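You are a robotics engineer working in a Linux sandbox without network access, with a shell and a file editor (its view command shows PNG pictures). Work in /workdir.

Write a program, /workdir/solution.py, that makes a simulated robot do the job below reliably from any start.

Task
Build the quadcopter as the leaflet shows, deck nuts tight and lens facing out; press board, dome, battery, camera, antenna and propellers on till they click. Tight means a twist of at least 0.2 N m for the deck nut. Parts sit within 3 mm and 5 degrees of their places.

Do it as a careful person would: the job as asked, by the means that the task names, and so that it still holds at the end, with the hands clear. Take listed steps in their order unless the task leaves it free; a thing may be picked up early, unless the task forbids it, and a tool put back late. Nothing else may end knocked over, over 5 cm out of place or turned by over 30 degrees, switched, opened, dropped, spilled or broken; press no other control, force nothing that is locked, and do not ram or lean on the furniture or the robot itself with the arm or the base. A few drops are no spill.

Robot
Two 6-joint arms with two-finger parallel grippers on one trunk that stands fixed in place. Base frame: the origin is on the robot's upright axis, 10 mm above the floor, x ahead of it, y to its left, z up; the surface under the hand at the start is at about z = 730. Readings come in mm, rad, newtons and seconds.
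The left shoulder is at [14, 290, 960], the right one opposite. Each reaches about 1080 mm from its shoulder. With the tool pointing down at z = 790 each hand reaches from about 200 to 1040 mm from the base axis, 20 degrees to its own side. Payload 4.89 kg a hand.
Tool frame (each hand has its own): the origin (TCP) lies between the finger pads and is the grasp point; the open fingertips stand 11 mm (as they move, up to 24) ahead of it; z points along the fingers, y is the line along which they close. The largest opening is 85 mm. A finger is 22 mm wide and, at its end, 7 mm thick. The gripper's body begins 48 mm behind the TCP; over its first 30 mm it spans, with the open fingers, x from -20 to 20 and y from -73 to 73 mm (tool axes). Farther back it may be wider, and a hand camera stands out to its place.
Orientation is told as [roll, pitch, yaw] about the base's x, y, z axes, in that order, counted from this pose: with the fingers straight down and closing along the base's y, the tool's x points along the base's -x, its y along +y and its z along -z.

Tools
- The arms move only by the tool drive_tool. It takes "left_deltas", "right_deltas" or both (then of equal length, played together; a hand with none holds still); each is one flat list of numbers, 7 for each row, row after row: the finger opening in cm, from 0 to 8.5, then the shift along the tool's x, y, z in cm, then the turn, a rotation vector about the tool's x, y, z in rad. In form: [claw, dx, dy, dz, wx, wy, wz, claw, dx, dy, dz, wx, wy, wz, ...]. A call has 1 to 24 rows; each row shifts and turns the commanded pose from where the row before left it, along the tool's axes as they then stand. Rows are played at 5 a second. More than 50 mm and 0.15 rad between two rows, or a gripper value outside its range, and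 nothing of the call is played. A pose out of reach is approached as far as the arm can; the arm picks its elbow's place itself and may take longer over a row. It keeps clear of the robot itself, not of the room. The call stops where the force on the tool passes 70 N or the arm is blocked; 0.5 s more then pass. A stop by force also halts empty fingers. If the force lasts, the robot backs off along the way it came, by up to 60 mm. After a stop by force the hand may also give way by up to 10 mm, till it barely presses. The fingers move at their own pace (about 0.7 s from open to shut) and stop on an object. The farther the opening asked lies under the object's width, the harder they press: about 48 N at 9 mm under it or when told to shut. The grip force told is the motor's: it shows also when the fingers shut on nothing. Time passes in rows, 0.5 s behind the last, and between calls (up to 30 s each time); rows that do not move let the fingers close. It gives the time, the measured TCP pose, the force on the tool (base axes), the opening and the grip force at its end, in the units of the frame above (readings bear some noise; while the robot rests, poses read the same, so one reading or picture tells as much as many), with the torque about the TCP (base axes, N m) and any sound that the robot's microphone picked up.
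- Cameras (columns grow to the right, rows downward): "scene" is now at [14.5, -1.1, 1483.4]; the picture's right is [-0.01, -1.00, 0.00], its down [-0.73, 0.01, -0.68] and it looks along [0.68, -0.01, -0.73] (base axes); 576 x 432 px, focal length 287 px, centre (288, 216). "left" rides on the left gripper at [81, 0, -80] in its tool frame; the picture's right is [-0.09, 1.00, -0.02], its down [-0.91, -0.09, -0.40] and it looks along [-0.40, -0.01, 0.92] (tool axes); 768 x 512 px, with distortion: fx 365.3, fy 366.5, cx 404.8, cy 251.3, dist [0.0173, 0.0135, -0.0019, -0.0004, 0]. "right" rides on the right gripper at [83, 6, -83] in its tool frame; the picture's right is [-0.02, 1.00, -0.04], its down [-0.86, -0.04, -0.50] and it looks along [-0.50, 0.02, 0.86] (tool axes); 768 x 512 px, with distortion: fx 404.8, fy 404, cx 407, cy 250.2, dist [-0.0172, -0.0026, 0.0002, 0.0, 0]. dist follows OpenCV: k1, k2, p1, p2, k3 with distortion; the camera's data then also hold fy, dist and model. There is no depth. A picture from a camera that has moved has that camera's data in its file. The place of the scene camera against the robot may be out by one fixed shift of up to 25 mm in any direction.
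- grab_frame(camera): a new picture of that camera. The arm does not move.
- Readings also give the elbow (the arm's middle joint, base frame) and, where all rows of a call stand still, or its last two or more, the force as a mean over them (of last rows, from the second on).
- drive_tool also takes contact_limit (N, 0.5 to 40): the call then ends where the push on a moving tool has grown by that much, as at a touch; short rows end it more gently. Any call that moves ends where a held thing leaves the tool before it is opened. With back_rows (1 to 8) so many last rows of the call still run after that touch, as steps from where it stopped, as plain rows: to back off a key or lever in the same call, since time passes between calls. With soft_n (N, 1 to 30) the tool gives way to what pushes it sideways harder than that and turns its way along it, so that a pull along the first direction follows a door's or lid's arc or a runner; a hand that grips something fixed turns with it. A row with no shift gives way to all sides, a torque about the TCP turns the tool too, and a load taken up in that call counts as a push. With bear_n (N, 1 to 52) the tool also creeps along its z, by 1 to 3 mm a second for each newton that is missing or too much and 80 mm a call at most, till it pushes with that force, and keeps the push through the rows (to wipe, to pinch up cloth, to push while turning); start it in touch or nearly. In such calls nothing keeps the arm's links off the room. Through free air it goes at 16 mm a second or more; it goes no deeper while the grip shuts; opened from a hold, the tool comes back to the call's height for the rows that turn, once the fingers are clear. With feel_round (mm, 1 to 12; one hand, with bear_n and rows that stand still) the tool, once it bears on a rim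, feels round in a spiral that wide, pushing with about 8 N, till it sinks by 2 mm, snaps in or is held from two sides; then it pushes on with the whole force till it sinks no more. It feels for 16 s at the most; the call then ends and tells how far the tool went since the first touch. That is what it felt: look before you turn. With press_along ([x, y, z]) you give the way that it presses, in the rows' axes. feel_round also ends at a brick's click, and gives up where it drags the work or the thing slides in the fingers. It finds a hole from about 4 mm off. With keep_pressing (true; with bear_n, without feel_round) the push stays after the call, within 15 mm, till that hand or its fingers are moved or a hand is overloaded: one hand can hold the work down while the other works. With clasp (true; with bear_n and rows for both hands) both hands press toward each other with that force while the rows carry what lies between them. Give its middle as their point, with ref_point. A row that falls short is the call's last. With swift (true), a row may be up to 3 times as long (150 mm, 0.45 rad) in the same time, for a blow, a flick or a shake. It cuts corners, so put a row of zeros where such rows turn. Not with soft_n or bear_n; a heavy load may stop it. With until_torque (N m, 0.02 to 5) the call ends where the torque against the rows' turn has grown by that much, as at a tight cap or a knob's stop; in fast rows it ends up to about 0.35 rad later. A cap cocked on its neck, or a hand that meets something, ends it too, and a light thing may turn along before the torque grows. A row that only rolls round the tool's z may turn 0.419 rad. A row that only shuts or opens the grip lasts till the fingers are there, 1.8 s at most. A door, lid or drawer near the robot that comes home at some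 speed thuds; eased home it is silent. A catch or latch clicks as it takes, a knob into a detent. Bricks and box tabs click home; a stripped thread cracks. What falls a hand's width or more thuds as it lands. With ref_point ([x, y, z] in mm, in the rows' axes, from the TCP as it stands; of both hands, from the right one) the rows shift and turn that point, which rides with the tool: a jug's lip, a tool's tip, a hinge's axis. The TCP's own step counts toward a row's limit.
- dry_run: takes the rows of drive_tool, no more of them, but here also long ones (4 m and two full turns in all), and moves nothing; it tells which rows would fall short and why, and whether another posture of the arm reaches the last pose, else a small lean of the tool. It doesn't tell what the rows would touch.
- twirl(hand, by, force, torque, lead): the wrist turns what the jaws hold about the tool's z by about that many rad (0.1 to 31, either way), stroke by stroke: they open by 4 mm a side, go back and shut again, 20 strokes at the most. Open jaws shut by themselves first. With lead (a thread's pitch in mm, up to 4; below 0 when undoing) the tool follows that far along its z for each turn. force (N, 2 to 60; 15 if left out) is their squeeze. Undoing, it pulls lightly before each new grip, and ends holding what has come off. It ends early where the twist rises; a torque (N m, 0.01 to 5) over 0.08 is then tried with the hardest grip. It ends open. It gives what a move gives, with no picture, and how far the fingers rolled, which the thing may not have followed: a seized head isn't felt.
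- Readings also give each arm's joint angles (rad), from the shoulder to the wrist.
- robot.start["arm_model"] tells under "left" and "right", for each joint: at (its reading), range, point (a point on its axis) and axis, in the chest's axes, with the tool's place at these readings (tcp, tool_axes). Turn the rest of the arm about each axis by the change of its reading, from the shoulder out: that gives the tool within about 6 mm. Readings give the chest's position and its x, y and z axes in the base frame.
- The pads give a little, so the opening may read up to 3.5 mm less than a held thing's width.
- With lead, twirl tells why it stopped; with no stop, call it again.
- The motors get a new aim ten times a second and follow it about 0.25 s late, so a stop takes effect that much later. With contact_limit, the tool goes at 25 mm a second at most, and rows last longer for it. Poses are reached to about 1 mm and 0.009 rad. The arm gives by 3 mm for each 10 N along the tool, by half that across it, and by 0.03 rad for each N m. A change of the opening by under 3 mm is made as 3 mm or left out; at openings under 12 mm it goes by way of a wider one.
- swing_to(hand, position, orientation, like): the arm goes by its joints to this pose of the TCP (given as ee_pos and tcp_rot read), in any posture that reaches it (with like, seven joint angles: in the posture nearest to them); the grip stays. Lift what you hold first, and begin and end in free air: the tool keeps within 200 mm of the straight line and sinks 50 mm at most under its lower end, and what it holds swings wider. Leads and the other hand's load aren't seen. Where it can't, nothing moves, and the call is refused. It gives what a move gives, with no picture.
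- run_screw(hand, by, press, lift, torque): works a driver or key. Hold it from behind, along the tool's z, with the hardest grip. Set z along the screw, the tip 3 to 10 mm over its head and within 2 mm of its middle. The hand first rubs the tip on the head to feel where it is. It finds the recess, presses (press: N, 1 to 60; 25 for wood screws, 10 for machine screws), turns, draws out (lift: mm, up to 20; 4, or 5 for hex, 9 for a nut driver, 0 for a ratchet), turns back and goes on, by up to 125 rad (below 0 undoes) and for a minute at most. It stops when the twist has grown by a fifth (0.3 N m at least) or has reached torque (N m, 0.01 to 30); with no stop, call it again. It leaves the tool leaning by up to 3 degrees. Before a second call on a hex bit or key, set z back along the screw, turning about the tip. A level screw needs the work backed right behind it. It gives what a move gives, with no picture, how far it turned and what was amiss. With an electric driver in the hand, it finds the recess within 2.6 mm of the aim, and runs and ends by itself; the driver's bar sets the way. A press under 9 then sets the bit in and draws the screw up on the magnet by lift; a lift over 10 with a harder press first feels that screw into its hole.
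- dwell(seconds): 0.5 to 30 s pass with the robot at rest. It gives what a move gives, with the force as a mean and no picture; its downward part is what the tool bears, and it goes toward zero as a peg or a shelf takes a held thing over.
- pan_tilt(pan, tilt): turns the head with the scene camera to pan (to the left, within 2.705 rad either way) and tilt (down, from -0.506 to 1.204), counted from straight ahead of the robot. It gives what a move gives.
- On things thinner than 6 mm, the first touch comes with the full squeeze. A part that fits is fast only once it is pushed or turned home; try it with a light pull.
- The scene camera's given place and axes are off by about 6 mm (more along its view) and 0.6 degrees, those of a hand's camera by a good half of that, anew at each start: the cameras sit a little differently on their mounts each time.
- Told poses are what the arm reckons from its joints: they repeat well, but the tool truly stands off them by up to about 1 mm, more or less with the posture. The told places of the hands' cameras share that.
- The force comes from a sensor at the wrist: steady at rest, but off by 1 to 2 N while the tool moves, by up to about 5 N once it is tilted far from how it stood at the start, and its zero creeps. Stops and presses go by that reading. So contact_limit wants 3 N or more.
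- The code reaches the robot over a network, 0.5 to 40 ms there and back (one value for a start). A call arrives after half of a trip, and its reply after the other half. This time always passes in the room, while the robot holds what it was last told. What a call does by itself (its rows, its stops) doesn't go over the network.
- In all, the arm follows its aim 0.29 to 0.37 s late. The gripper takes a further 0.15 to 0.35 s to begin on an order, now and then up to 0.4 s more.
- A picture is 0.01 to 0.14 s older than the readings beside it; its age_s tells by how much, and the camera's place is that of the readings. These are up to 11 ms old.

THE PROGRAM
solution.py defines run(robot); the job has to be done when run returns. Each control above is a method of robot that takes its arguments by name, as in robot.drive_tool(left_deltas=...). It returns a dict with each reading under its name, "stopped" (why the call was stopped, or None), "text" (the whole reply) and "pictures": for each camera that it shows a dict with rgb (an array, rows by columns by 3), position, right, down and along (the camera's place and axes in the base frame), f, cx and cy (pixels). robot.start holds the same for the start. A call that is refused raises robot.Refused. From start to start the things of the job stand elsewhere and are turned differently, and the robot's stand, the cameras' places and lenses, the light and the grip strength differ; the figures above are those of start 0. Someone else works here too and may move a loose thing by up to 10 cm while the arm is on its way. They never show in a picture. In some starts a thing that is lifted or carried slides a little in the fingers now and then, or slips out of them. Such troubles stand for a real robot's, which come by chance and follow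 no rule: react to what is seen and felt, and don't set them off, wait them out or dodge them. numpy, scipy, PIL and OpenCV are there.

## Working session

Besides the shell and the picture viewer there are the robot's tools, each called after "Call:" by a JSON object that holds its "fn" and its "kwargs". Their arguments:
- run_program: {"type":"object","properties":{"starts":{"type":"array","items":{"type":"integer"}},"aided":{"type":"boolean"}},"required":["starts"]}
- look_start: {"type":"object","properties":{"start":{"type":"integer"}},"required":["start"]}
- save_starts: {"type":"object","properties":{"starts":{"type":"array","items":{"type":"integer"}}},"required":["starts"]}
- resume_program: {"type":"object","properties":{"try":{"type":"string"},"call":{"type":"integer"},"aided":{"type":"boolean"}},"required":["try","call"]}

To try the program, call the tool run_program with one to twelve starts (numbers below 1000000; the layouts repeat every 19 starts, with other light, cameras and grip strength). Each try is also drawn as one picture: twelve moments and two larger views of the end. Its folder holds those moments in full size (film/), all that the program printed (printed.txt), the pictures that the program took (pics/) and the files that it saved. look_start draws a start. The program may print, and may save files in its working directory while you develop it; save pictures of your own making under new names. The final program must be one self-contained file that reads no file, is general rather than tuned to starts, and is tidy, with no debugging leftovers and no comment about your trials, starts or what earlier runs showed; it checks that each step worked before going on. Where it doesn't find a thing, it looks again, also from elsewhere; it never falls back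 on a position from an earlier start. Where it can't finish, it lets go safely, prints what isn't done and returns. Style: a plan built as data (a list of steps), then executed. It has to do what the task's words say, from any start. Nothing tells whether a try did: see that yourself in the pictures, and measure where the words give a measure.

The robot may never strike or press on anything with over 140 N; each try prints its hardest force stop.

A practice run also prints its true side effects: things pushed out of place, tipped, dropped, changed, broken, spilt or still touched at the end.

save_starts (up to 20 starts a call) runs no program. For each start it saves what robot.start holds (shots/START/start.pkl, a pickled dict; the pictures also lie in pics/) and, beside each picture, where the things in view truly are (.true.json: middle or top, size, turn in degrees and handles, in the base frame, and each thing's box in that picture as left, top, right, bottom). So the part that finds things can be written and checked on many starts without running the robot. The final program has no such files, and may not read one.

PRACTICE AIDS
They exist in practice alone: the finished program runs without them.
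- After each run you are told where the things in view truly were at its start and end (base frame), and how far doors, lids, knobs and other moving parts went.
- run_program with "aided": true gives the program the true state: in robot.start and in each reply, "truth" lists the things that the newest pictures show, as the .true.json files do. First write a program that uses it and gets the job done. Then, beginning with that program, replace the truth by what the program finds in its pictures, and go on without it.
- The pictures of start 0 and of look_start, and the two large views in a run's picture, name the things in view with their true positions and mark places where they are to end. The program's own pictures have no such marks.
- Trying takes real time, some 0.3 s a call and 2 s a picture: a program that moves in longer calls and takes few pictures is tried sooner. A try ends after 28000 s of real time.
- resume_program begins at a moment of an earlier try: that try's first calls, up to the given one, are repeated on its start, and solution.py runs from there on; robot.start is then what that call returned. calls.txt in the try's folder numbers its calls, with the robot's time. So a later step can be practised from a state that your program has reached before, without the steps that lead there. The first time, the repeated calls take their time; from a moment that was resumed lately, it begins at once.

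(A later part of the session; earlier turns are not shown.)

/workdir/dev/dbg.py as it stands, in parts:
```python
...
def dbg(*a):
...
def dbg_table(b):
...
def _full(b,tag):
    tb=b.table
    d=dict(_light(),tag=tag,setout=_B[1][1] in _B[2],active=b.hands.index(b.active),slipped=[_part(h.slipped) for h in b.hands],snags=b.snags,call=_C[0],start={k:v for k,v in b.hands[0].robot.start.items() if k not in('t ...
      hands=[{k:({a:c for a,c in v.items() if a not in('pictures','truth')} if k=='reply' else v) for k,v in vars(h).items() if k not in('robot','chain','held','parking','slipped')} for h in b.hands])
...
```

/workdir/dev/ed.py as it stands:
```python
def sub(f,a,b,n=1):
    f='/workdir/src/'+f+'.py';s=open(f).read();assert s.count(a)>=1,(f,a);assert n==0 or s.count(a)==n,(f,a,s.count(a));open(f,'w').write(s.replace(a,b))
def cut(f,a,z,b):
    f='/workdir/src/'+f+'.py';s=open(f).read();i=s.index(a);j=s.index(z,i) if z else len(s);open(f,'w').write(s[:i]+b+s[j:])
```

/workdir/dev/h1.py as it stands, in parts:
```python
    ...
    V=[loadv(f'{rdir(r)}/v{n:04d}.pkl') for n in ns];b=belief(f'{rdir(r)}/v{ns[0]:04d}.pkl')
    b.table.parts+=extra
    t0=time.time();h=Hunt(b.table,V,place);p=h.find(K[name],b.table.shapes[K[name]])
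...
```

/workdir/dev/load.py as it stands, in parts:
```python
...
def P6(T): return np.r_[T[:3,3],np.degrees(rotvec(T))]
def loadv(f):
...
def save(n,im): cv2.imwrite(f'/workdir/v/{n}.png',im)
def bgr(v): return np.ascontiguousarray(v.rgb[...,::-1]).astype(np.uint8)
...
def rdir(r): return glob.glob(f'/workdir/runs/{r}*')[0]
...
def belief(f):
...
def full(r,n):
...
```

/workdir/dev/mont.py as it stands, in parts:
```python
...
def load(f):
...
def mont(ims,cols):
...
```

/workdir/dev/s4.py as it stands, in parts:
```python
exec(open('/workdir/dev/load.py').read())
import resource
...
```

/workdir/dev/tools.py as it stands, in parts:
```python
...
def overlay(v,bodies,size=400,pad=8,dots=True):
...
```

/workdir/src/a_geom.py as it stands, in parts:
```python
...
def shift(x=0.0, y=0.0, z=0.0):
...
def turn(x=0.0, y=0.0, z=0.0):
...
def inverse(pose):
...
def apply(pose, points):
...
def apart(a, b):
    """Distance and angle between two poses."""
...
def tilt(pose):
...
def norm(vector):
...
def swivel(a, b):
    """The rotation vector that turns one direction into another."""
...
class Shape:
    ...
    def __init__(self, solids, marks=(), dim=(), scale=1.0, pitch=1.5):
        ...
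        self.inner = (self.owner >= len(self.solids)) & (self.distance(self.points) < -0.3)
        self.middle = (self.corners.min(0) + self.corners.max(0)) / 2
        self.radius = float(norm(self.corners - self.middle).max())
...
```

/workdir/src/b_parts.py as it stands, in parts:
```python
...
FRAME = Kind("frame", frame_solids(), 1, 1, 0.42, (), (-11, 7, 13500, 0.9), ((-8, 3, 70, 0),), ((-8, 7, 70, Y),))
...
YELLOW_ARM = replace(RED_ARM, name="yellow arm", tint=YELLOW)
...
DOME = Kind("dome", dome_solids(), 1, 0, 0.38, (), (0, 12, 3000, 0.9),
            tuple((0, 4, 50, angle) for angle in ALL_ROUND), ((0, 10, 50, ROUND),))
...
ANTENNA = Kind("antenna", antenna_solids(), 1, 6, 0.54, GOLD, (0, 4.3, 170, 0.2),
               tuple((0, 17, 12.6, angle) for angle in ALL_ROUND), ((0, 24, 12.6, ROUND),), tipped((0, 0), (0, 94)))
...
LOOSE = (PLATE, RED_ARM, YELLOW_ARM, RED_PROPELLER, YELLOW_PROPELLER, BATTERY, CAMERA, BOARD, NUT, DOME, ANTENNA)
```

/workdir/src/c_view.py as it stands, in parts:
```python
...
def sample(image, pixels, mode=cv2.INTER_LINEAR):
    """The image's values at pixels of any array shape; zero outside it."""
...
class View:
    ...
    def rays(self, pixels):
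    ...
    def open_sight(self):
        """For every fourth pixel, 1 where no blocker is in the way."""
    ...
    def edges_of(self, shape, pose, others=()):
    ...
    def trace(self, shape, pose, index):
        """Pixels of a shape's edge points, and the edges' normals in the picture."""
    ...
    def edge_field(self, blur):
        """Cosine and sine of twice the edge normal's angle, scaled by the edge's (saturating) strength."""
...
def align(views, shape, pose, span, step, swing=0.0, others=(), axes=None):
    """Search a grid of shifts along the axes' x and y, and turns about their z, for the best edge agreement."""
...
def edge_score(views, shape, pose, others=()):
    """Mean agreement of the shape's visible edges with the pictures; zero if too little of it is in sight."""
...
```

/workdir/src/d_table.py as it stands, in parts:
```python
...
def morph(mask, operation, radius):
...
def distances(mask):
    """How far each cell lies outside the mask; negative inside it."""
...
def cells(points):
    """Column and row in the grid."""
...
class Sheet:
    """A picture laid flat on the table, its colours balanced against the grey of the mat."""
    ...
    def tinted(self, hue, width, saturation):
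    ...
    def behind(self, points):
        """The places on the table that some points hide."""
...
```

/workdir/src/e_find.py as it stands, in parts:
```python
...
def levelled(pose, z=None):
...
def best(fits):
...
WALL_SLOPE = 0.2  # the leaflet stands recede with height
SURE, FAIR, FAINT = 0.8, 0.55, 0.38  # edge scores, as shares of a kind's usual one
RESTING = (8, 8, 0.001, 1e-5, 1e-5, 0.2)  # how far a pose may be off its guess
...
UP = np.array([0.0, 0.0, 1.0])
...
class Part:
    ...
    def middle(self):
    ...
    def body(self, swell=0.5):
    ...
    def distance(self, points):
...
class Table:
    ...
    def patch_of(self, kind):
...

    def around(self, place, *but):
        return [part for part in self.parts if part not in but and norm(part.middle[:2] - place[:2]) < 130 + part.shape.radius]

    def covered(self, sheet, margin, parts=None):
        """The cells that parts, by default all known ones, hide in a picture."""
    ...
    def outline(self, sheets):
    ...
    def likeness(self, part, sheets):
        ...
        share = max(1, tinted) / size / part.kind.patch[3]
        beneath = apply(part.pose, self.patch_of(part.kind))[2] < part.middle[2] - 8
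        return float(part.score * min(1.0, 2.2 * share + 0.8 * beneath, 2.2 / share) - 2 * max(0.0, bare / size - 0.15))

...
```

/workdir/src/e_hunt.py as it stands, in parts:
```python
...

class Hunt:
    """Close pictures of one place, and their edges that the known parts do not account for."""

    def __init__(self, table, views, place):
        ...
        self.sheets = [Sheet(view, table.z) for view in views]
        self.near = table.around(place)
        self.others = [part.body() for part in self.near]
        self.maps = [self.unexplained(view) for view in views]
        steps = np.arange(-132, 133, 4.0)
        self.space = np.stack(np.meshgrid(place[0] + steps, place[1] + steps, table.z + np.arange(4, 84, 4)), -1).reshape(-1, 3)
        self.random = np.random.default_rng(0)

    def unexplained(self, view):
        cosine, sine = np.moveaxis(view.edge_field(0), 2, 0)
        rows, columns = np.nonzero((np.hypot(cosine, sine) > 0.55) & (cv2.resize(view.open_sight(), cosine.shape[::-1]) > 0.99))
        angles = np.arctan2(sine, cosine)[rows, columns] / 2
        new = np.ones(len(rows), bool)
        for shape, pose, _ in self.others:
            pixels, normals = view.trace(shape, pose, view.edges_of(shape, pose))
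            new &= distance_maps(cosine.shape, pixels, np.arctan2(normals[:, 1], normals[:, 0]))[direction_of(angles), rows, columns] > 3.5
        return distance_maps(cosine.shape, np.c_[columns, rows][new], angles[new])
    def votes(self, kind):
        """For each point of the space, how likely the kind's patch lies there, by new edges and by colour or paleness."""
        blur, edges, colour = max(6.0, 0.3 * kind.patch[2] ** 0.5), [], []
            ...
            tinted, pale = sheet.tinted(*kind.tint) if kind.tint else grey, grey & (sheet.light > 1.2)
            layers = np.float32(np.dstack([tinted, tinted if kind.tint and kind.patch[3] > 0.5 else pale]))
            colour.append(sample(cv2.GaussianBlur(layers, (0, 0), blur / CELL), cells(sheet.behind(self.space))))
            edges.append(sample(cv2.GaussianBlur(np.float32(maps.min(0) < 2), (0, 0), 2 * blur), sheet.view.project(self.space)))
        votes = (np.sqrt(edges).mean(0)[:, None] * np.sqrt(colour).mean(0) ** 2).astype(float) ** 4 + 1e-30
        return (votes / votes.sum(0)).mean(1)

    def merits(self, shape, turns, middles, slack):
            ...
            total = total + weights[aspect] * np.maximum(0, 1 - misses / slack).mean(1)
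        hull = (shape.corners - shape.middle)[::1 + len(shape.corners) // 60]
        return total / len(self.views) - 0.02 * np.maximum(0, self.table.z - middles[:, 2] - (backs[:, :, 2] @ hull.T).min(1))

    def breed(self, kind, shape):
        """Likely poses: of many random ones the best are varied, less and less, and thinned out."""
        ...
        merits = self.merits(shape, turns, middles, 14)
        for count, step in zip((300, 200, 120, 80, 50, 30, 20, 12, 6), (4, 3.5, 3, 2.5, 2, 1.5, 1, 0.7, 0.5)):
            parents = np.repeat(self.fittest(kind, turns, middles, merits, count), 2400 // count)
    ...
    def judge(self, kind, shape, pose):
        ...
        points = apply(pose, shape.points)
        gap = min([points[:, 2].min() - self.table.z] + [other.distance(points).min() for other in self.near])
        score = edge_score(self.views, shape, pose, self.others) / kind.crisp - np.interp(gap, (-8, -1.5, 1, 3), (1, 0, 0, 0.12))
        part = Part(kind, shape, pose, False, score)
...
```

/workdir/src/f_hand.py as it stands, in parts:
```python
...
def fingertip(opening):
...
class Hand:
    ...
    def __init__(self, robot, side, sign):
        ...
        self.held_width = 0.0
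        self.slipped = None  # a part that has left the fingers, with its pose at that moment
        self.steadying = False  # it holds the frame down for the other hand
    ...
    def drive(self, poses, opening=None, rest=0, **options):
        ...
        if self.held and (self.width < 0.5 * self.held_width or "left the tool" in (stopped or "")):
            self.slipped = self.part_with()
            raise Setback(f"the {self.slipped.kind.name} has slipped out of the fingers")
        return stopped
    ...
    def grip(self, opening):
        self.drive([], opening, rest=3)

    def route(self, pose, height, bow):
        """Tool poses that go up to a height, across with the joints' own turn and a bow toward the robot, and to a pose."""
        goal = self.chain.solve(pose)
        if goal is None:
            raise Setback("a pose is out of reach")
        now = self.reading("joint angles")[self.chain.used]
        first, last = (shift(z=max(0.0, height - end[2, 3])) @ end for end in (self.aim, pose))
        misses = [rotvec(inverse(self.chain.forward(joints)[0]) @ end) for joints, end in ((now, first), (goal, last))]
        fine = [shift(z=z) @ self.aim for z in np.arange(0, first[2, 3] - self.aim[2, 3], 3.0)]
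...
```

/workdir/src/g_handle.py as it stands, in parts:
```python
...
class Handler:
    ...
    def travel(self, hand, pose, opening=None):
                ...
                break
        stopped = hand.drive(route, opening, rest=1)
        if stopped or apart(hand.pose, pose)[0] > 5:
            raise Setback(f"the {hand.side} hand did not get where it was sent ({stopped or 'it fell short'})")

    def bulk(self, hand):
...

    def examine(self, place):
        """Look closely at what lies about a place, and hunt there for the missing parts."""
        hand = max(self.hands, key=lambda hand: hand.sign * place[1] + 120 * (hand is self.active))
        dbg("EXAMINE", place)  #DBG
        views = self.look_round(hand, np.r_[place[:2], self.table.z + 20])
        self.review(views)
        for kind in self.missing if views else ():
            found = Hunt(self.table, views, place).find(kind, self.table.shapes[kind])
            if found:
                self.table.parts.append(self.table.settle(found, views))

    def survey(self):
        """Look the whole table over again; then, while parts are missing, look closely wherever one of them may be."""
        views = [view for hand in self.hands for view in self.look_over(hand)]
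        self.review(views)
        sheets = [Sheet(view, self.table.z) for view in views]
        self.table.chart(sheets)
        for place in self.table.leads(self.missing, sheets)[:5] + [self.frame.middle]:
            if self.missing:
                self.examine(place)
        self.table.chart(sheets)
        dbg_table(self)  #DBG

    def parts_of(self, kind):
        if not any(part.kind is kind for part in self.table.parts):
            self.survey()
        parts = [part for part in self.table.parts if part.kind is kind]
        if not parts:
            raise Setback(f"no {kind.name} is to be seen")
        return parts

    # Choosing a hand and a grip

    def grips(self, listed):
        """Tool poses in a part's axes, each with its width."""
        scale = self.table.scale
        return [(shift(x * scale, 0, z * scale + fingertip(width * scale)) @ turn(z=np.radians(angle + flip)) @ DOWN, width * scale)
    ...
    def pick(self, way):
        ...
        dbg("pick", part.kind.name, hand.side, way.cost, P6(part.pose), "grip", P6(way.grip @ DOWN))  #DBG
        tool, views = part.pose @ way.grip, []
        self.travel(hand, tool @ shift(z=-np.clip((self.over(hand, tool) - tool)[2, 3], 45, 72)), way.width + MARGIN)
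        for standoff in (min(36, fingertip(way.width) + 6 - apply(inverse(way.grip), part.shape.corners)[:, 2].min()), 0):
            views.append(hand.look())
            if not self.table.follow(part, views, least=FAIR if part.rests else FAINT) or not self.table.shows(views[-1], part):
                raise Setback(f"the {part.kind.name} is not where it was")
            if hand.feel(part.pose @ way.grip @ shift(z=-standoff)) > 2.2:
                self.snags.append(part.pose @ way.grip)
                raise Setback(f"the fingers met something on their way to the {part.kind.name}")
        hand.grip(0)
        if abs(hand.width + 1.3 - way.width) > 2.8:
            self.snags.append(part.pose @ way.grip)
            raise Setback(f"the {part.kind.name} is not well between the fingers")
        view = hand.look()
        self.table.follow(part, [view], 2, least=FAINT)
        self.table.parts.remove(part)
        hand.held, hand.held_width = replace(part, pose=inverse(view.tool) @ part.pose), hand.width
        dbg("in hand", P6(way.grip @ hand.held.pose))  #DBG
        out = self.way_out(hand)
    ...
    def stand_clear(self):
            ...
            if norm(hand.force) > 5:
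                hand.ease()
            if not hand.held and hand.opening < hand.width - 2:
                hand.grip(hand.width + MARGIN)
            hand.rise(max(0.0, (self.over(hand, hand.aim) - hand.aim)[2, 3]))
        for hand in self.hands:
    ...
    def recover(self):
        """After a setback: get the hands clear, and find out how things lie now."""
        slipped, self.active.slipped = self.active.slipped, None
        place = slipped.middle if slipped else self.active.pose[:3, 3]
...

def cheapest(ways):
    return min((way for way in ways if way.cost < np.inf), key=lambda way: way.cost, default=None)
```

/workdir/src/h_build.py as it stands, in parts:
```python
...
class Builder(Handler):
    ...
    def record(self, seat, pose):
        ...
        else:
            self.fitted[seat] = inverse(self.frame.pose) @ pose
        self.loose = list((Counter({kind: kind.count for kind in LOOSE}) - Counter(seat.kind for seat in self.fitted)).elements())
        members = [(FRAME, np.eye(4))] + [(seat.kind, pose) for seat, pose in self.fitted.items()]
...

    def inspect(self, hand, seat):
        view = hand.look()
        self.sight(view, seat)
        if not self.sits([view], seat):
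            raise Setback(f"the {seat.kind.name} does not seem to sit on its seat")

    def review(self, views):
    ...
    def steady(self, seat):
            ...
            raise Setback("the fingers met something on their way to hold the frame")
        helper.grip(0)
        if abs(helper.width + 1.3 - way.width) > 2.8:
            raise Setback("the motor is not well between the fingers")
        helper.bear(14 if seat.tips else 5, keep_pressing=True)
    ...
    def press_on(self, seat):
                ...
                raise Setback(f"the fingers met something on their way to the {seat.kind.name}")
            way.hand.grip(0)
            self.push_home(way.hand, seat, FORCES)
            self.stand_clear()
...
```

```bash
cd /workdir && grep -h "lettering" runs/027_start42/log.txt | tr '\n' ';' | cut -c1-900; echo; grep -h "lettering" runs/027_start45/log.txt | tr '\n' ';' | cut -c1-900; echo; grep -h "lettering" runs/027_start43/log.txt | tr '\n' ';' | cut -c1-900; echo; dev/lg 027_start42 495 523 150 | grep -v "\] \. "; ls dev
```

```text
[47] lettering 100.84 151.41;[47] lettering 10.84 151.41;[47] lettering -79.16 151.41;[110] lettering 7.8 151.9;

[47] lettering -81.98 319.92;[47] lettering 98.02 319.92;[47] lettering 8.02 319.92;[47] lettering -1.18 49.07;[47] lettering 178.82 49.07;[47] lettering -91.18 49.07;[130] lettering -162.12 273.91;[257] lettering 8.68 243.79;

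[47] lettering -172.85 130.62;[47] lettering 7.15 130.62;[47] lettering -82.85 130.62;[88] lettering 15.97 206.95;[179] lettering 15.42 199.26;[231] lettering -12.54 169.44;[283] lettering 5.83 130.06;[325] lettering 4.77 143.04;[365] lettering -1.75 113.22;[405] lettering -6.37 149.71;[459] lettering 107.66 216.37;

[496] follow frame 1.23 [ 0.76 0.4 0. 0. -0. -0.29] True
[496] host None [-0.18 0.07 0. 0. -0. 0.37] 0.62
[496] INSPECT deck nut 1.11 [ 0.02 -0.08 0.43 0.02 -0.01 -0.17]
[496] ===== 9 look the clamped arms over cpu 113.87
[508] follow frame 1.06 [ 0.01 -0.27 -0. -0. 0. -0.55] True
[508] host None [ 0.11 0.12 0. -0. 0. 0.34] 0.47
[508] host yellow arm [-0.28 0.49 0. -0. -0. -1.48] 0.56
[508] host red arm [ 0.42 -0.19 0. 0. -0. 0.34] 0.63
[508] host yellow arm [ 0.17 0.03 0. 0. -0. -0.03] 0.45
[508] host red arm [-0.17 -0.2 -0. -0. 0. -0.13] 0.5
[508] host deck plate [-0.27 -0.63 0. 0. -0. 0.36] 0.45
[508] host deck nut [ 0.17 0.46 0. -0. -0. 6.7 ] 0.52
[508] host deck nut [-0.19 -0.22 0. -0. 0. 3.04] 0.56
[508] measured yellow arm [-0.44 0.32 -0. 0. -0. -1.85]
[508] measured red arm [ 0.41 -0.2 -0. -0. -0. 0.06]
[508] measured yellow arm [ 0.34 -0.14 -0. -0. 0. -0.31]
[508] measured red arm [-0.16 -0.53 -0. 0. 0. -0.37]
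[508] measured deck plate [ 0.17 0.51 -0. 0. -0. 179.85]
[508] measured deck nut [ 0.06 0.12 -0. 0. -0. 6.36]
[508] measured deck nut [-0.3 -0.12 -0. 0. -0. 2.7 ]
[508] ===== 10 press the board on cpu 119.51
[508] pick board right 1.7 [756.65 99.95 738.24 0. -0. 1.76] grip [ 0. 0. 24.69 0. 0. 0. ]
[510] follow board 1.04 [-0.14 0.06 0. -0. -0. 1.13] True
[512] follow board 1.13 [ 0.15 -0.26 0. -0. -0. -0.98] True
[515] follow board 1.13 [ 0.55 0.42 -0. 0. -0. 0.19] True
[515] in hand [ 0.65 0.02 0.41 -0. -0.01 0.36]
[518] regard 1.13 [-0.27 0.11 -0. 0. -0. -0. ]
[518] follow frame 1.21 [ 0.16 0.11 -0. 0. -0. 0.04] True
[518] host deck plate [-0.05 -0.07 0. -0. 0. -0.11] 0.45
[520] regard 1.15 [ 0.22 -0.04 -0. -0. -0. 0. ]
[520] follow frame 1.33 [ 0.01 -0.24 0. 0. -0. 0. ] True
[520] host deck plate [ 0.08 0.22 0. 0. -0. 0.34] 0.54
[522] GAP board [0 0] [ 0.08 0.82 1.07 0.23 0.1 -0.22] 1.07
[523] regard 1.1 [-0.06 -0. 0. 0. -0. 0. ]
[523] follow frame 1.39 [ 0.17 -0.17 -0. 0. 0. -0.13] True
[523] host deck plate [-0.02 -0.04 0. 0. -0. -0.06] 0.6
[523] ENTERED [ 0.33 0.68 1.07 0.23 0.1 -0.03]
C.pkl
C0.npy
b1.py
b2.py
base0.py
build.py
cal0.py
d1.py
dbg.py
drops.py
ed.py
exp1.py
exp2.py
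exp3.py
exp4.py
exp5.py
h1.py
l1.py
lg
load.py
m2.py
measure.py
models_p.py
mont.py
o1.py
ortho0.py
p1.py
p2.py
p3.py
s2.py
s3.py
s4.py
scores.py
see.py
sm
t1.py
t2.py
t3.py
tab.py
tab.txt
tools.py
w1.py
```

```bash
cd /workdir && grep -h "HUNT" runs/02[0-6]*/log.txt | cut -c1-110 | head -70; cat dev/exp5.py
```

```text
[458] HUNT board [846.9 103.81 735.81] [(5.02, 1.07, 1), (5.01, 1.06, 1), (1.45, 0.3, 41), (1.12, 0.22, 146), 
[524] HUNT antenna [ 632.9 -423.15 748.11] [(4.07, 0.83, 0), (4.06, 0.83, 0), (4.05, 0.83, 0), (4.0, 0.82, 0),
[99] HUNT dome [ 520.72 -338.33 748.95] [(6.65, 1.08, 0), (6.64, 1.08, 1), (6.63, 1.07, 1), (6.62, 1.07, 1), (
[266] HUNT deck nut [737.44 -14.49 767.89] [(3.77, 0.77, 87), (3.77, 0.77, 87), (3.77, 0.77, 87), (3.75, 0.77,
[319] HUNT deck nut [580.74 -17.12 742.04] [(3.57, 0.77, 58), (3.56, 0.77, 58), (3.56, 0.77, 58), (3.55, 0.77,
[380] HUNT yellow arm [874.64 7.91 781.12] [(1.84, 0.29, 50), (1.12, 0.18, 126), (0.93, 0.15, 49), (0.14, 0.02
[380] HUNT deck nut [617.66 -15.87 752.11] [(1.95, 0.45, 72), (1.83, 0.42, 109), (1.73, 0.41, 66), (1.7, 0.39,
[416] HUNT yellow arm [610.91 -14.5 754.85] [(7.54, 1.15, 0), (7.54, 1.15, 0), (7.5, 1.14, 0), (7.5, 1.14, 0),
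[416] HUNT deck nut [579.48 -30.16 741.94] [(3.86, 0.84, 89), (3.81, 0.83, 90), (3.04, 0.65, 89), (2.21, 0.46,
[99] HUNT board [ 732.67 -132.44 739.82] [(4.6, 1.0, 1), (4.59, 1.0, 1), (4.43, 0.96, 4), (4.3, 0.93, 5), (4.3
[341] HUNT red propeller [536.76 94.93 741.09] [(2.98, 0.63, 160), (1.83, 0.36, 27), (1.76, 0.33, 148), (1.24,
[341] HUNT board [718.37 115.74 750.35] [(0.0, 0.0, 71), (-0.04, -0.01, 39), (-0.05, -0.01, 113), (-0.06, -0.0
[378] HUNT board [ 732.59 -132.4 739.7 ] [(4.58, 1.0, 2), (4.53, 0.99, 2), (4.46, 0.97, 4), (4.4, 0.96, 4), (3
[480] HUNT deck nut [528.09 30.32 740.65] [(5.89, 1.33, 3), (5.89, 1.33, 2), (5.88, 1.33, 2), (5.88, 1.33, 2),
[599] HUNT deck nut [388.28 188.43 749.42] [(4.94, 1.2, 4), (4.91, 1.2, 4), (1.87, 0.38, 63), (1.85, 0.38, 63)
def experiment(b,plan):
    rng=np.random.default_rng(OPT['seed']);out=[]
    for seat in [_seats(plan)[i] for i in OPT['seats']]:
        try:
            way=b.fetch(seat);hand=way.hand
            b.travel(hand,b.over(hand,way.goal@inverse(hand.held.pose)))
            off=rng.normal(size=2)*rng.choice([2,5,12])
            top=b.over(hand,way.goal@inverse(hand.held.pose));low=shift(z=seat.lead+8)@way.goal@inverse(hand.held.pose)
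            t=rng.uniform(0,1)
            hand.feel(shift(*off,t*(top-low)[2,3])@low)
            hand.held=None;hand.grip(hand.held_width+8);hand.rise(40)
            dbg('DROP',seat.kind.name,off,t)
            place=way.goal[:3,3]
            angles = (-1.5, 0), (-0.7, -0.4), (0, 0.25), (0.7, -0.4), (1.5, 0)
            place=apply(way.goal,way.part.shape.middle)
            vs=b.look_from(hand,[b.viewpoint(hand,place,*p) for p in angles])
            hand.take(hand.robot.dwell(seconds=.5))
            out.append((seat.kind.name,place,[v.n for v in vs],hand.reply.get('truth')))
        except Setback as e:
            dbg('SB',e)
            for h in b.hands: h.held=None;h.resync();h.rise(50)
    _pk.dump(out,open('drops.pkl','wb'))
```

```bash
cd /workdir && cp -r src bak_src_4 && cat > /tmp/e.py <<'EOF'
exec(open('/workdir/dev/ed.py').read())
# hunt only over the mat, off the boxes
sub('e_hunt','''        self.maps = [self.unexplained(view) for view in views]
        steps = np.arange(-132, 133, 4.0)
        self.space = np.stack(np.meshgrid(place[0] + steps, place[1] + steps, table.z + np.arange(4, 84, 4)), -1).reshape(-1, 3)
        self.random = np.random.default_rng(0)

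    def unexplained(self, view):
        cosine, sine = np.moveaxis(view.edge_field(0), 2, 0)
        rows, columns = np.nonzero((np.hypot(cosine, sine) > 0.55) & (cv2.resize(view.open_sight(), cosine.shape[::-1]) > 0.99))
        angles = np.arctan2(sine, cosine)[rows, columns] / 2
        new = np.ones(len(rows), bool)
''','''        self.inland = np.minimum(-distances(table.mat), table.boxes)  # how far a cell lies from the table's rim and from boxes
        self.maps = [self.unexplained(sheet) for sheet in self.sheets]
        steps = np.arange(-132, 133, 4.0)
        self.space = np.stack(np.meshgrid(place[0] + steps, place[1] + steps, table.z + np.arange(4, 84, 4)), -1).reshape(-1, 3)
        self.random = np.random.default_rng(0)

    def unexplained(self, sheet):
        view = sheet.view
        cosine, sine = np.moveaxis(view.edge_field(0), 2, 0)
        rows, columns = np.nonzero((np.hypot(cosine, sine) > 0.55) & (cv2.resize(view.open_sight(), cosine.shape[::-1]) > 0.99))
        angles = np.arctan2(sine, cosine)[rows, columns] / 2
        new = sample(self.inland, cells(sheet.behind(view.eye + 200 * view.rays(np.c_[columns, rows])))) > 4
''')
sub('e_hunt','''            layers = np.float32(np.dstack([tinted, tinted if kind.tint and kind.patch[3] > 0.5 else pale]))
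''','''            layers = np.float32(np.dstack([tinted, tinted if kind.tint and kind.patch[3] > 0.5 else pale]) & (self.inland > 4)[..., None])
''')
sub('e_hunt','''        gap = min([points[:, 2].min() - self.table.z] + [other.distance(points).min() for other in self.near])
''','''        gap = min(points[:, 2].min() - self.table.z, *(other.distance(points).min() for other in self.near),
                  np.median(sample(self.inland, cells(points))) - 3)
''')
cut('g_handle','    def examine(self, place):','    # Choosing a hand and a grip','''    def examine(self, place):
        """Look closely at what lies about a place, and hunt there for the missing parts. Gives the doubtful finds."""
        hand = max(self.hands, key=lambda hand: hand.sign * place[1] + 120 * (hand is self.active))
        dbg("EXAMINE", place)  #DBG
        views, doubtful = self.look_round(hand, np.r_[place[:2], self.table.z + 20]), []
        self.review(views)
        for kind in self.missing if views else ():
            if found := Hunt(self.table, views, place).find(kind, self.table.shapes[kind]):
                (self.table.parts if found.score > CLEAR else doubtful).append(replace(self.table.settle(found, views), score=found.score))
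        return doubtful

    def survey(self, sought=None, doubtful=()):
        """Look the whole table over again; then, while parts are missing, look closely wherever one of them may be.
        If a kind is sought and not clearly found, the best doubtful find has to do."""
        views = [view for hand in self.hands for view in self.look_over(hand)]
        self.review(views)
        sheets = [Sheet(view, self.table.z) for view in views]
        self.table.chart(sheets)
        for place in self.table.leads(self.missing, sheets)[:5] + [self.frame.middle]:
            if self.missing:
                doubtful = [*doubtful, *self.examine(place)]
        if found := best((part.score - 0.1 * sum(norm(snag[:3, 3] - part.middle) < 60 for snag in self.snags), part)
                         for part in doubtful if part.kind is sought and sought in self.missing):
            self.table.parts.append(found[1])
        self.table.chart(sheets)
        dbg_table(self)  #DBG

    def parts_of(self, kind):
        if not any(part.kind is kind for part in self.table.parts):
            self.survey(kind)
        parts = [part for part in self.table.parts if part.kind is kind]
        if not parts:
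            raise Setback(f"no {kind.name} is to be seen")
        return parts

''')
sub('e_find','SURE, FAIR, FAINT = 0.8, 0.55, 0.38 ','SURE, CLEAR, FAIR, FAINT = 0.8, 0.72, 0.55, 0.38 ')
cut('g_handle','''        tool, views = part.pose @ way.grip, []
''','''        view = hand.look()
        self.table.follow(part, [view], 2, least=FAINT)''','''        tool, views = part.pose @ way.grip, []

        def snag(reason):
            self.snags.append(part.pose @ way.grip)
            self.table.parts.remove(part)
            hand.lost = part
            return Setback(reason)

        self.travel(hand, tool @ shift(z=-np.clip((self.over(hand, tool) - tool)[2, 3], 45, 72)), way.width + MARGIN)
        for standoff in (min(36, fingertip(way.width) + 6 - apply(inverse(way.grip), part.shape.corners)[:, 2].min()), 0):
            views.append(hand.look())
            if not self.table.follow(part, views, least=FAIR if part.rests else FAINT) or not self.table.shows(views[-1], part):
                raise snag(f"the {part.kind.name} is not where it was")
            if hand.feel(part.pose @ way.grip @ shift(z=-standoff)) > 2.2:
                raise snag(f"the fingers met something on their way to the {part.kind.name}")
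        if not hand.clamp(way.width, frail=part.kind is DOME):
            raise snag(f"the {part.kind.name} is not well between the fingers")
''')
cut('g_handle','''        slipped, self.active.slipped =''','''

def cheapest''','''        lost, self.active.lost = self.active.lost, None
        place = lost.middle if lost else self.active.pose[:3, 3]
        if lost and lost.kind is FRAME:
            self.table.parts.append(replace(lost, pose=levelled(lost.pose, self.table.z)))
        self.stand_clear()
        if self.frame:
            doubtful = self.examine(place)
            if not lost or lost.kind in self.missing:
                self.survey(lost and lost.kind, doubtful)
''')
sub('f_hand','''        self.slipped = None  # a part that has left the fingers, with its pose at that moment''','''        self.lost = None  # a part that the fingers have missed or dropped, with its last known pose''')
sub('f_hand','''            self.slipped = self.part_with()
            raise Setback(f"the {self.slipped.kind.name} has''','''            self.lost = self.part_with()
            raise Setback(f"the {self.lost.kind.name} has''')
sub('f_hand','''        self.drive([], opening, rest=3)
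''','''        self.drive([], opening, rest=3)

    def clamp(self, width, frail=False):
        """Shut the fingers, on a frail part only till they hold it well. False if they find no such width."""
        if frail:
            self.grip(width - 4)
        if not frail or self.reading("grasp_force") < 30:
            self.grip(0)
        return width - 4.1 - 2.5 * frail < self.width < width + 1.5
''')
sub('g_handle','''        stopped = hand.drive(route, opening, rest=1)
        if stopped or''','''        stopped = hand.drive(route, opening, rest=1)
        if not stopped and 2 < apart(hand.pose, pose)[0] < 20:
            stopped = hand.line(pose, rest=1)
        if stopped or''')
sub('h_build','''        helper.grip(0)
        if abs(helper.width + 1.3 - way.width) > 2.8:
''','''        if not helper.clamp(way.width):
''')
sub('h_build','''            hand.grip(0)
            if abs(hand.width + 1 - way.width) > 2.5:
''','''            if not hand.clamp(way.width):
''')
sub('h_build','''            self.fitted[seat] = inverse(self.frame.pose) @ pose
        self.loose''','''            spin = min(self.spins(seat), key=lambda spin: apart(pose @ spin, self.place_of(seat))[1])
            self.fitted[seat] = inverse(self.frame.pose) @ pose @ spin
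        self.loose''')
sub('h_build','''        hand.ease()
        if "snap" in hand.heard:
            self.fast.add(seat)
''','''        hand.ease()
''')
sub('h_build','''    def inspect(self, hand, seat):
        view = hand.look()
''','''    def inspect(self, hand, seat):
        """After a hand has let a fitted part go: note whether it has clicked, and see that it sits."""
        if "snap" in hand.heard:
            self.fast.add(seat)
        view = hand.look()
''')
sub('h_build','''            way.hand.grip(0)
            self.push_home''','''            way.hand.clamp(way.width, frail=seat.kind is DOME)
            self.push_home''')
EOF
python /tmp/e.py && sed -i 's/h\.slipped/h.lost/g; s/,'"'"'slipped'"'"')} for h/,'"'"'lost'"'"')} for h/' dev/dbg.py && grep -n "slipped\|lost" dev/dbg.py | cut -c1-60; grep -n "'lost'" dev/dbg.py | wc -l
cat > dev/h2.py <<'EOF'
"""h2.py run state kind x y n..."""
exec(open('/workdir/dev/load.py').read())
r=sys.argv[1];b=full(r,int(sys.argv[2]));K={k.name:k for k in LOOSE};kind=K[sys.argv[3]];place=np.array([float(x) for x in sys.argv[4:6]])
V=[loadv(f'{rdir(r)}/v{int(n):04d}.pkl') for n in sys.argv[6:]]
b.table.parts=[p for p in b.table.parts if p.kind is not kind or norm(p.middle[:2]-place)>120]
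t0=time.time();h=Hunt(b.table,V,place);p=h.find(kind,b.table.shapes[kind]);print(time.time()-t0)
if p: save('m1',mont([overlay(v,[(p.shape,p.pose)],300,25) for v in V],5))
EOF
python dev/h2.py 027_start43 139 "yellow arm" 400 200 181 183 185 187 189; grep -E "EXAMINE" runs/027_start43/log.txt | head -3; grep EXAMINE runs/027_start40/log.txt | head -3; ls runs/027_start40/state* | head -4
```

```text
32:    d=dict(_light(),tag=tag,setout=_B[1][1] in _B[2],acti
33:      hands=[{k:({a:c for a,c in v.items() if a not in('p
50:        for h,p in zip(b.hands,d.get('slipped',())): h.lo
1
HUNT yellow arm [429.31 208.74 755.99] [(3.19, 0.51, 178), (0.1, 0.02, 166), (0.1, 0.02, 166), (0.07, 0.01, 171), (0.06, 0.01, 13), (0.06, 0.01, 13), (0.06, 0.01, 8), (0.06, 0.01, 10)]
10.489223957061768
[143] EXAMINE [524.49 124.19 829.74]
[179] EXAMINE [425.86 201.89]
[195] EXAMINE [472.1 227. 790. ]
[87] EXAMINE [520.14 194.33]
[97] EXAMINE [711.32 168.64]
[107] EXAMINE [857.03 702.05]
runs/027_start40/state0000.z
runs/027_start40/state0047.z
runs/027_start40/state0117.z
runs/027_start40/state0138.z
```

```bash
cd /workdir && cat > /tmp/t.py <<'EOF'
exec(open('/workdir/dev/load.py').read())
r='027_start43';b=full(r,139);kind=YELLOW_ARM;place=np.array([400,200.])
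V=[loadv(f'{rdir(r)}/v{int(n):04d}.pkl') for n in (181,183,185,187,189)]
b.table.parts=[p for p in b.table.parts if p.kind is not kind]
FAIR=0.3
h=Hunt(b.table,V,place);p=h.find(kind,b.table.shapes[kind]);tb=b.table
print([edge_score([v],p.shape,p.pose)/kind.crisp for v in V], apply(p.pose,p.shape.points)[:,2].min()-tb.z, np.median(sample(h.inland, cells(apply(p.pose,p.shape.points)))))
sheets=h.sheets;part=p
outlines = [tb.covered(sheet, 0, [part]) & sheet.seen for sheet in sheets]
size = max(1, sum(outline.sum() for outline in outlines))
print([(morph(sheet.bare, cv2.MORPH_OPEN, 14) & outline).sum()/outline.sum() for sheet, outline in zip(sheets, outlines)])
print([(sheet.tinted(*kind.tint) & outline).sum()/outline.sum() for sheet, outline in zip(sheets, outlines)])
print(apply(part.pose, tb.patch_of(part.kind))[2] - part.middle[2])
save('m1',mont([overlay(v,[(p.shape,p.pose)],300,25) for v in V]+[cv2.cvtColor(cv2.resize(np.uint8(m.min(0)<1)*255,(300,300),interpolation=cv2.INTER_AREA),cv2.COLOR_GRAY2BGR) for m in h.maps],5))
EOF
python /tmp/t.py
```

```text
HUNT yellow arm [429.31 208.74 755.99] [(3.19, 0.51, 178), (0.1, 0.02, 166), (0.1, 0.02, 166), (0.07, 0.01, 171), (0.06, 0.01, 13), (0.06, 0.01, 13), (0.06, 0.01, 8), (0.06, 0.01, 10)]
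[0.9759801346762738, 0.30134709462916515, 0.9351623693424358, 0.2389941806586663, 0.8829940679727077] 1.1990753451982528 44.6875
[np.float64(0.006269592476489028), np.float64(0.18429661941112324), np.float64(0.07763975155279502), np.float64(0.2895622895622896), np.float64(0.11464968152866242)]
[np.float64(0.0), np.float64(0.0), np.float64(0.0), np.float64(0.001122334455667789), np.float64(0.0)]
-12.071863015474378
```

View /workdir/v/m1.png

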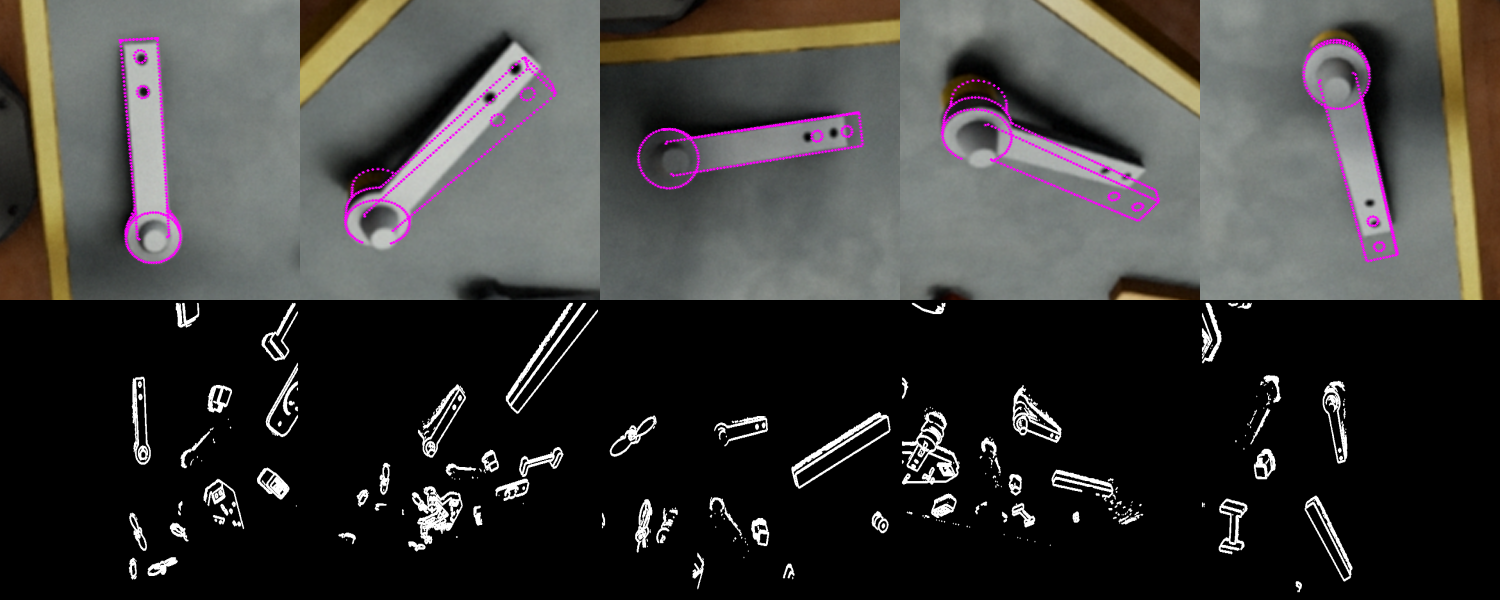

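```bash
cd /workdir && cat > /tmp/e.py <<'EOF'
exec(open('/workdir/dev/ed.py').read())
sub('e_hunt','''class Hunt:
''','''@cache
def facets(shape):
    """The turns that lay a shape on each face of its hull, and each face's share of the surface."""
    hull = ConvexHull(shape.corners)
    a, b, c = shape.corners[hull.simplices.T]
    areas = norm(np.cross(b - a, c - a))
    return Rotation.from_rotvec([swivel(normal + 1e-4, -UP) for normal in hull.equations[:, :3]]), areas / areas.sum()


class Hunt:
''')
sub('e_hunt','''        self.near = table.around(place)
''','''        self.near = table.around(place, reach=200)
''')
sub('e_find','''    def around(self, place, *but):
        return [part for part in self.parts if part not in but and norm(part.middle[:2] - place[:2]) < 130 + part.shape.radius]''',
'''    def around(self, place, *but, reach=130):
        return [part for part in self.parts if part not in but and norm(part.middle[:2] - place[:2]) < reach + part.shape.radius]''')
sub('e_hunt','''        for shape, pose, _ in self.others:
            pixels, normals = view.trace(shape, pose, view.edges_of(shape, pose))
''','''        if self.others:
            pixels, normals = np.hstack([view.trace(shape, pose, view.edges_of(shape, pose)) for shape, pose, _ in self.others])
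''')
sub('e_hunt','''        """For each point of the space, how likely the kind's patch lies there, by new edges and by colour or paleness."""''',
'''        """For each point of the space, how likely the kind's patch lies there, and how likely any of its body."""''')
sub('e_hunt','''        return (votes / votes.sum(0)).mean(1)
''','''        return (votes / votes.sum(0)).T
''')
cut('e_hunt','''    def breed(self, kind, shape):''','''        for count, step in zip''','''    def scatter(self, kind, shape, count=12000):
        """Random turns and middles near the likely places: two in three rest on the table, the others lie anyhow."""
        random, (rests, shares) = self.random, facets(shape)
        resting = random.random(count) < 2 / 3
        anyhow = Rotation.from_rotvec(random.normal(0, 0.2, (count, 3))) * FLIPS[random.integers(24, size=count)]
        turns = np.where(resting[:, None], random.choice(rests.as_rotvec(), count, p=shares), anyhow.as_rotvec())
        turns = Rotation.from_rotvec(UP * random.uniform(-np.pi, np.pi, (count, 1))) * Rotation.from_rotvec(turns)
        places = np.vstack([random.choice(self.space, count // 2, p=votes) for votes in self.votes(kind)])
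        anchors = np.vstack([np.tile(self.table.patch_of(kind), (count // 2, 1)), random.choice(shape.points, (2, count // 2)).mean(0)])
        middles = places + turns.apply(shape.middle - anchors)
        middles[resting, 2] = self.table.z + depths(shape, turns)[resting]
        return turns, middles

    def breed(self, kind, shape):
        """Likely poses: of many random ones the best are varied, less and less, and thinned out."""
        random, (turns, middles) = self.random, self.scatter(kind, shape)
        merits = self.merits(shape, turns, middles, 14)
''')
sub('e_hunt','''        hull = (shape.corners - shape.middle)[::1 + len(shape.corners) // 60]
        return total / len(self.views) - 0.02 * np.maximum(0, self.table.z - middles[:, 2] - (backs[:, :, 2] @ hull.T).min(1))
''','''        return total / len(self.views) - 0.02 * np.maximum(0, self.table.z + depths(shape, turns) - middles[:, 2])
''')
sub('e_hunt','''class Hunt:
''','''def depths(shape, turns):
    """How far a shape reaches below its middle, for each turn."""
    return -(np.float32(turns.as_matrix()[:, 2]) @ np.float32(shape.hull - shape.middle).T).min(1)


class Hunt:
''')
sub('a_geom','''        self.middle = (self''','''        self.hull = self.corners[ConvexHull(self.corners).vertices]
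        self.middle = (self''')
EOF
python /tmp/e.py; python dev/h2.py 027_start43 139 "yellow arm" 400 200 181 183 185 187 189 & python dev/h2.py 027_start43 139 "yellow arm" 524 124 145 147 149 151 153; wait; python dev/h2.py 027_start40 47 "board" 857 702 109 111 113 115 117 & python dev/h1.py 024 2>&1 | cut -c1-200; wait
```

```text
HUNT yellow arm [430.2  206.06 746.14] [(0.1, 0.02, 166), (0.1, 0.02, 166), (0.1, 0.02, 166), (0.1, 0.02, 165), (0.1, 0.02, 165), (0.1, 0.02, 165), (0.1, 0.02, 164), (0.07, 0.01, 13)]
10.390570402145386
HUNT yellow arm [430.07 206.38 745.98] [(4.15, 0.7, 166), (4.14, 0.7, 166), (4.14, 0.7, 166), (4.14, 0.7, 166), (4.14, 0.7, 166), (4.14, 0.7, 166), (4.14, 0.7, 166), (4.14, 0.7, 166)]
10.793520212173462
HUNT board [718.64 554.49 757.13] [(-1.54, -0.37, 112), (-1.67, -0.39, 69), (-1.74, -0.4, 111), (-1.81, -0.42, 111), (-1.88, -0.43, 111), (-1.9, -0.45, 111), (-1.91, -0.45, 68), (-2.02, -0.47, 111)]
7.275580644607544
HUNT yellow propeller [669.53 -76.24 741.36] [(-0.0, -0.0, 41), (-0.01, -0.0, 89), (-0.01, -0.0, 165), (-0.01, -0.0, 153), (-1.01, -0.26, 0), (-5.04, -1.08, 156), (-5.77, -1.27, 3), (-6.09, -1.34, 175
HUNT red propeller [617.41 -79.07 779.08] [(-0.01, -0.0, 85), (-0.01, -0.0, 89), (-0.01, -0.0, 101), (-0.01, -0.0, 5), (-0.01, -0.0, 6), (-0.01, -0.0, 97), (-0.47, -0.11, 5), (-1.33, -0.29, 157)]
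HUNT yellow propeller [603.35 -69.85 738.2 ] [(-0.0, -0.04, 145), (-0.01, -0.0, 144), (-0.01, -0.0, 7), (-0.01, -0.0, 83), (-0.01, -0.0, 163), (-0.01, -0.0, 175), (-0.01, -0.0, 7), (-0.01, -0.0, 169)]
HUNT red propeller [676.65 -92.87 738.12] [(-0.01, -0.0, 144), (-0.01, -0.0, 176), (-0.01, -0.0, 96), (-0.46, -0.1, 160), (-0.65, -0.17, 134), (-1.14, -0.33, 6), (-1.6, -0.36, 2), (-3.4, -0.71, 170)]
HUNT antenna [601.79 -72.88 737.09] [(-0.02, -0.01, 93), (-0.03, -0.01, 80), (-0.05, -0.01, 177), (-0.4, -0.08, 92), (-0.74, -0.52, 93), (-1.67, -0.42, 93), (-2.0, -0.4, 92), (-2.14, -0.5, 78)]
HUNT camera [624.81 -74.18 741.02] [(-0.0, -0.0, 180), (-0.0, -0.0, 0), (-0.0, -0.0, 90), (-0.01, -0.0, 6), (-0.01, -0.0, 10), (-0.01, -0.0, 86), (-0.01, -0.0, 164), (-0.02, -0.01, 41)]
HUNT battery [636.99 -75.02 740.71] [(-0.0, -0.0, 11), (-0.0, -0.0, 96), (-0.01, -0.0, 39), (-0.01, -0.0, 2), (-0.01, -0.0, 3), (-0.01, -0.0, 89), (-0.01, -0.0, 89), (-0.01, -0.0, 45)]
HUNT deck nut [ 656.07 -110.95  740.06] [(-0.0, -1.0, 90), (-2.19, -1.0, 88), (-2.46, -0.87, 93), (-2.91, -0.95, 90), (-2.98, -0.95, 94), (-3.39, -0.91, 89), (-3.7, -1.01, 63), (-3.73, -1.0, 0)]
HUNT board [590.85 -64.15 735.54] [(-0.0, -0.0, 0), (-0.0, -0.68, 0), (-0.01, -0.0, 160), (-0.02, -0.0, 84), (-0.02, -0.01, 153), (-0.02, -0.0, 172), (-0.05, -0.01, 93), (-0.09, -0.02, 92)]
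HUNT deck nut [586.18 -81.   739.43] [(-1.18, -0.63, 91), (-1.61, -0.39, 58), (-2.37, -0.54, 86), (-2.4, -0.59, 6), (-2.74, -0.86, 50), (-2.74, -1.01, 92), (-2.85, -0.97, 90), (-3.79, -0.96, 88)]
Traceback (most recent call last):
  File "/workdir/dev/h1.py", line 12, in <module>
    save('m1',mont(ims,5))
              ~~~~^^^^^^^
  File "/workdir/dev/mont.py", line 6, in mont
    h=max(i.shape[0] for i in ims);w=max(i.shape[1] for i in ims)
ValueError: max() iterable argument is empty
```

```bash
cd /workdir && cat > /tmp/e.py <<'EOF'
exec(open('/workdir/dev/ed.py').read())
sub('e_find','''        beneath = apply(part.pose, self.patch_of(part.kind))[2] < part.middle[2] - 8
        return float(part.score * min(1.0, 2.2 * share + 0.8 * beneath, 2.2 / share)''','''        beneath = part.kind.patch[3] < 0.5 and tilt(part.pose) > 2
        return float(part.score * min(1.0, 2.2 * share + beneath, 2.2 / share)''')
EOF
python /tmp/e.py; sed -i 's/^    b.table.parts+=extra/    b.table.parts+=extra;b.table.mat[60:330,50:-50]=True/' dev/h1.py; python dev/h2.py 027_start43 139 "yellow arm" 524 124 145 147 149 151 153 & python dev/h1.py 024 2>&1 | cut -c1-150; wait
```

```text
HUNT yellow arm [430.1  206.36 746.01] [(6.87, 1.16, 166), (6.87, 1.16, 166), (6.87, 1.16, 166), (6.87, 1.16, 166), (4.29, 0.72, 151), (2.98, 0.5, 144), (2.51, 0.42, 165), (1.74, 0.27, 5)]
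6.9781248569488525
HUNT yellow propeller [709.05 -11.1  739.23] [(5.26, 1.04, 1), (5.26, 1.04, 1), (5.26, 1.04, 1), (5.26, 1.04, 1), (3.65, 0.73, 17), (2.73, 0.52, 179),
0 yellow propeller 8 err [ 1.05 -0.1   1.23] tilt 0
HUNT red propeller [631.65  21.44 738.92] [(5.84, 1.08, 160), (5.84, 1.08, 160), (5.84, 1.08, 160), (5.83, 1.08, 160), (5.47, 1.05, 20), (5.47, 1.05, 
1 red propeller 6 err [ 0.65 -0.56  0.92] tilt 161
HUNT yellow propeller [523.   -97.13 738.97] [(5.06, 0.99, 88), (5.05, 0.99, 88), (5.05, 0.99, 88), (5.05, 0.99, 88), (3.67, 0.73, 92), (2.55, 0.52, 5
2 yellow propeller 6 err [ 1.   -0.13  0.97] tilt 90
HUNT red propeller [ 636.03 -202.    739.06] [(5.72, 1.15, 0), (5.72, 1.15, 0), (5.72, 1.15, 0), (5.72, 1.15, 0), (3.22, 0.63, 32), (2.74, 0.53, 148),
3 red propeller 5 err [ 0.03 -0.    1.06] tilt 0
HUNT antenna [524.14 -38.9  745.96] [(2.11, 0.41, 160), (1.9, 0.37, 159), (1.37, 0.28, 0), (1.37, 0.28, 0), (1.36, 0.28, 0), (1.36, 0.28, 0), (1.36, 0
HUNT camera [ 694.77 -106.13  756.94] [(6.1, 1.14, 1), (6.1, 1.14, 0), (5.65, 1.05, 179), (5.53, 1.03, 178), (5.08, 0.95, 179), (5.06, 0.94, 179), (5.
5 camera 6 err [ 0.77 -0.13  0.94] tilt 0
HUNT battery [568.66 -52.   760.14] [(7.08, 1.09, 0), (7.08, 1.09, 0), (7.07, 1.09, 0), (7.06, 1.09, 0), (6.97, 1.07, 1), (5.59, 0.88, 95), (4.67, 0.7
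6 battery 7 err [0.66 0.   1.14] tilt 0
HUNT deck nut [ 653.16 -111.3   766.61] [(3.54, 0.73, 89), (3.54, 0.73, 89), (3.51, 0.72, 89), (3.5, 0.72, 89), (3.48, 0.71, 89), (3.48, 0.71, 89), (3
7 deck nut 11 err [ 0.16 -0.3   0.61] tilt 90
HUNT board [634.31 -69.42 766.04] [(5.59, 1.21, 0), (1.67, 0.33, 163), (1.36, 0.27, 164), (1.32, 0.26, 155), (1.26, 0.25, 174), (1.18, 0.24, 163), (1.
8 board 6 err [0.31 0.58 0.04] tilt 0
HUNT deck nut [596.15 -42.86 766.1 ] [(3.42, 0.73, 89), (3.39, 0.72, 89), (3.38, 0.72, 89), (3.36, 0.72, 88), (1.94, 0.4, 168), (1.8, 0.37, 167), (1.7
9 deck nut 13 err [0.15 0.14 0.1 ] tilt 90
```

```bash
cd /workdir && cat > /tmp/t.py <<'EOF'
exec(open('/workdir/dev/load.py').read())
D=pickle.load(open(rdir('024')+'/drops.pkl','rb'));name,place,ns,truth=D[4]
print(place,[(t['name'],t['centre'],t.get('tilt')) for d in D[4:7] for t in d[3] if 'ante' in t['name']])
V=[loadv(f"{rdir('024')}/v{n:04d}.pkl") for n in ns]
save('m1',mont([bgr(v) for v in V[:4]],2))
EOF
python /tmp/t.py
```

```text
[544.1  -43.7  760.62] [('stub antenna', [526.0, -36.0, 747.0], 0), ('stub antenna', [526.0, -36.0, 747.0], 0), ('stub antenna', [526.0, -36.0, 747.0], 0)]
```

```bash
cd /workdir && cat > /tmp/t.py <<'EOF'
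exec(open('/workdir/dev/load.py').read())
D=pickle.load(open(rdir('024')+'/drops.pkl','rb'));name,place,ns,truth=D[4]
V=[loadv(f"{rdir('024')}/v{n:04d}.pkl") for n in ns];b=belief(f"{rdir('024')}/v{ns[0]:04d}.pkl");tb=b.table;tb.mat[60:330,50:-50]=True
h=Hunt(tb,V,place);sh=tb.shapes[ANTENNA];kind=ANTENNA
pose=align(V,sh,shift(526,-36,tb.z),3,.7,.5,h.others)
m,p=h.judge(ANTENNA,sh,pose);print(m,p.score,P6(p.pose))
print([edge_score([v],p.shape,p.pose,h.others)/kind.crisp for v in V])
sheets=h.sheets;part=p
outlines = [tb.covered(sheet, 0, [part]) & sheet.seen for sheet in sheets]
print([(morph(sheet.bare, cv2.MORPH_OPEN, 14) & outline).sum()/outline.sum() for sheet, outline in zip(sheets, outlines)])
print([(sheet.tinted(*kind.tint) & outline).sum()/outline.sum() for sheet, outline in zip(sheets, outlines)])
save('m1',mont([overlay(v,[(p.shape,p.pose)],300,25) for v in V],5))
EOF
python /tmp/t.py
```

```text
1.3470591685142674 0.27472913109486674 [526.37 -36.52 731.41   0.21  -0.02  14.57]
[0.8869900853861149, 1.0363120701792365, 1.070718202140572, 0.8996523711060773, 0.7321458981628864]
[np.float64(0.0), np.float64(0.0), np.float64(0.0), np.float64(0.00641025641025641), np.float64(0.0)]
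[np.float64(0.0), np.float64(0.06293706293706294), np.float64(0.0), np.float64(0.038461538461538464), np.float64(0.0)]
```

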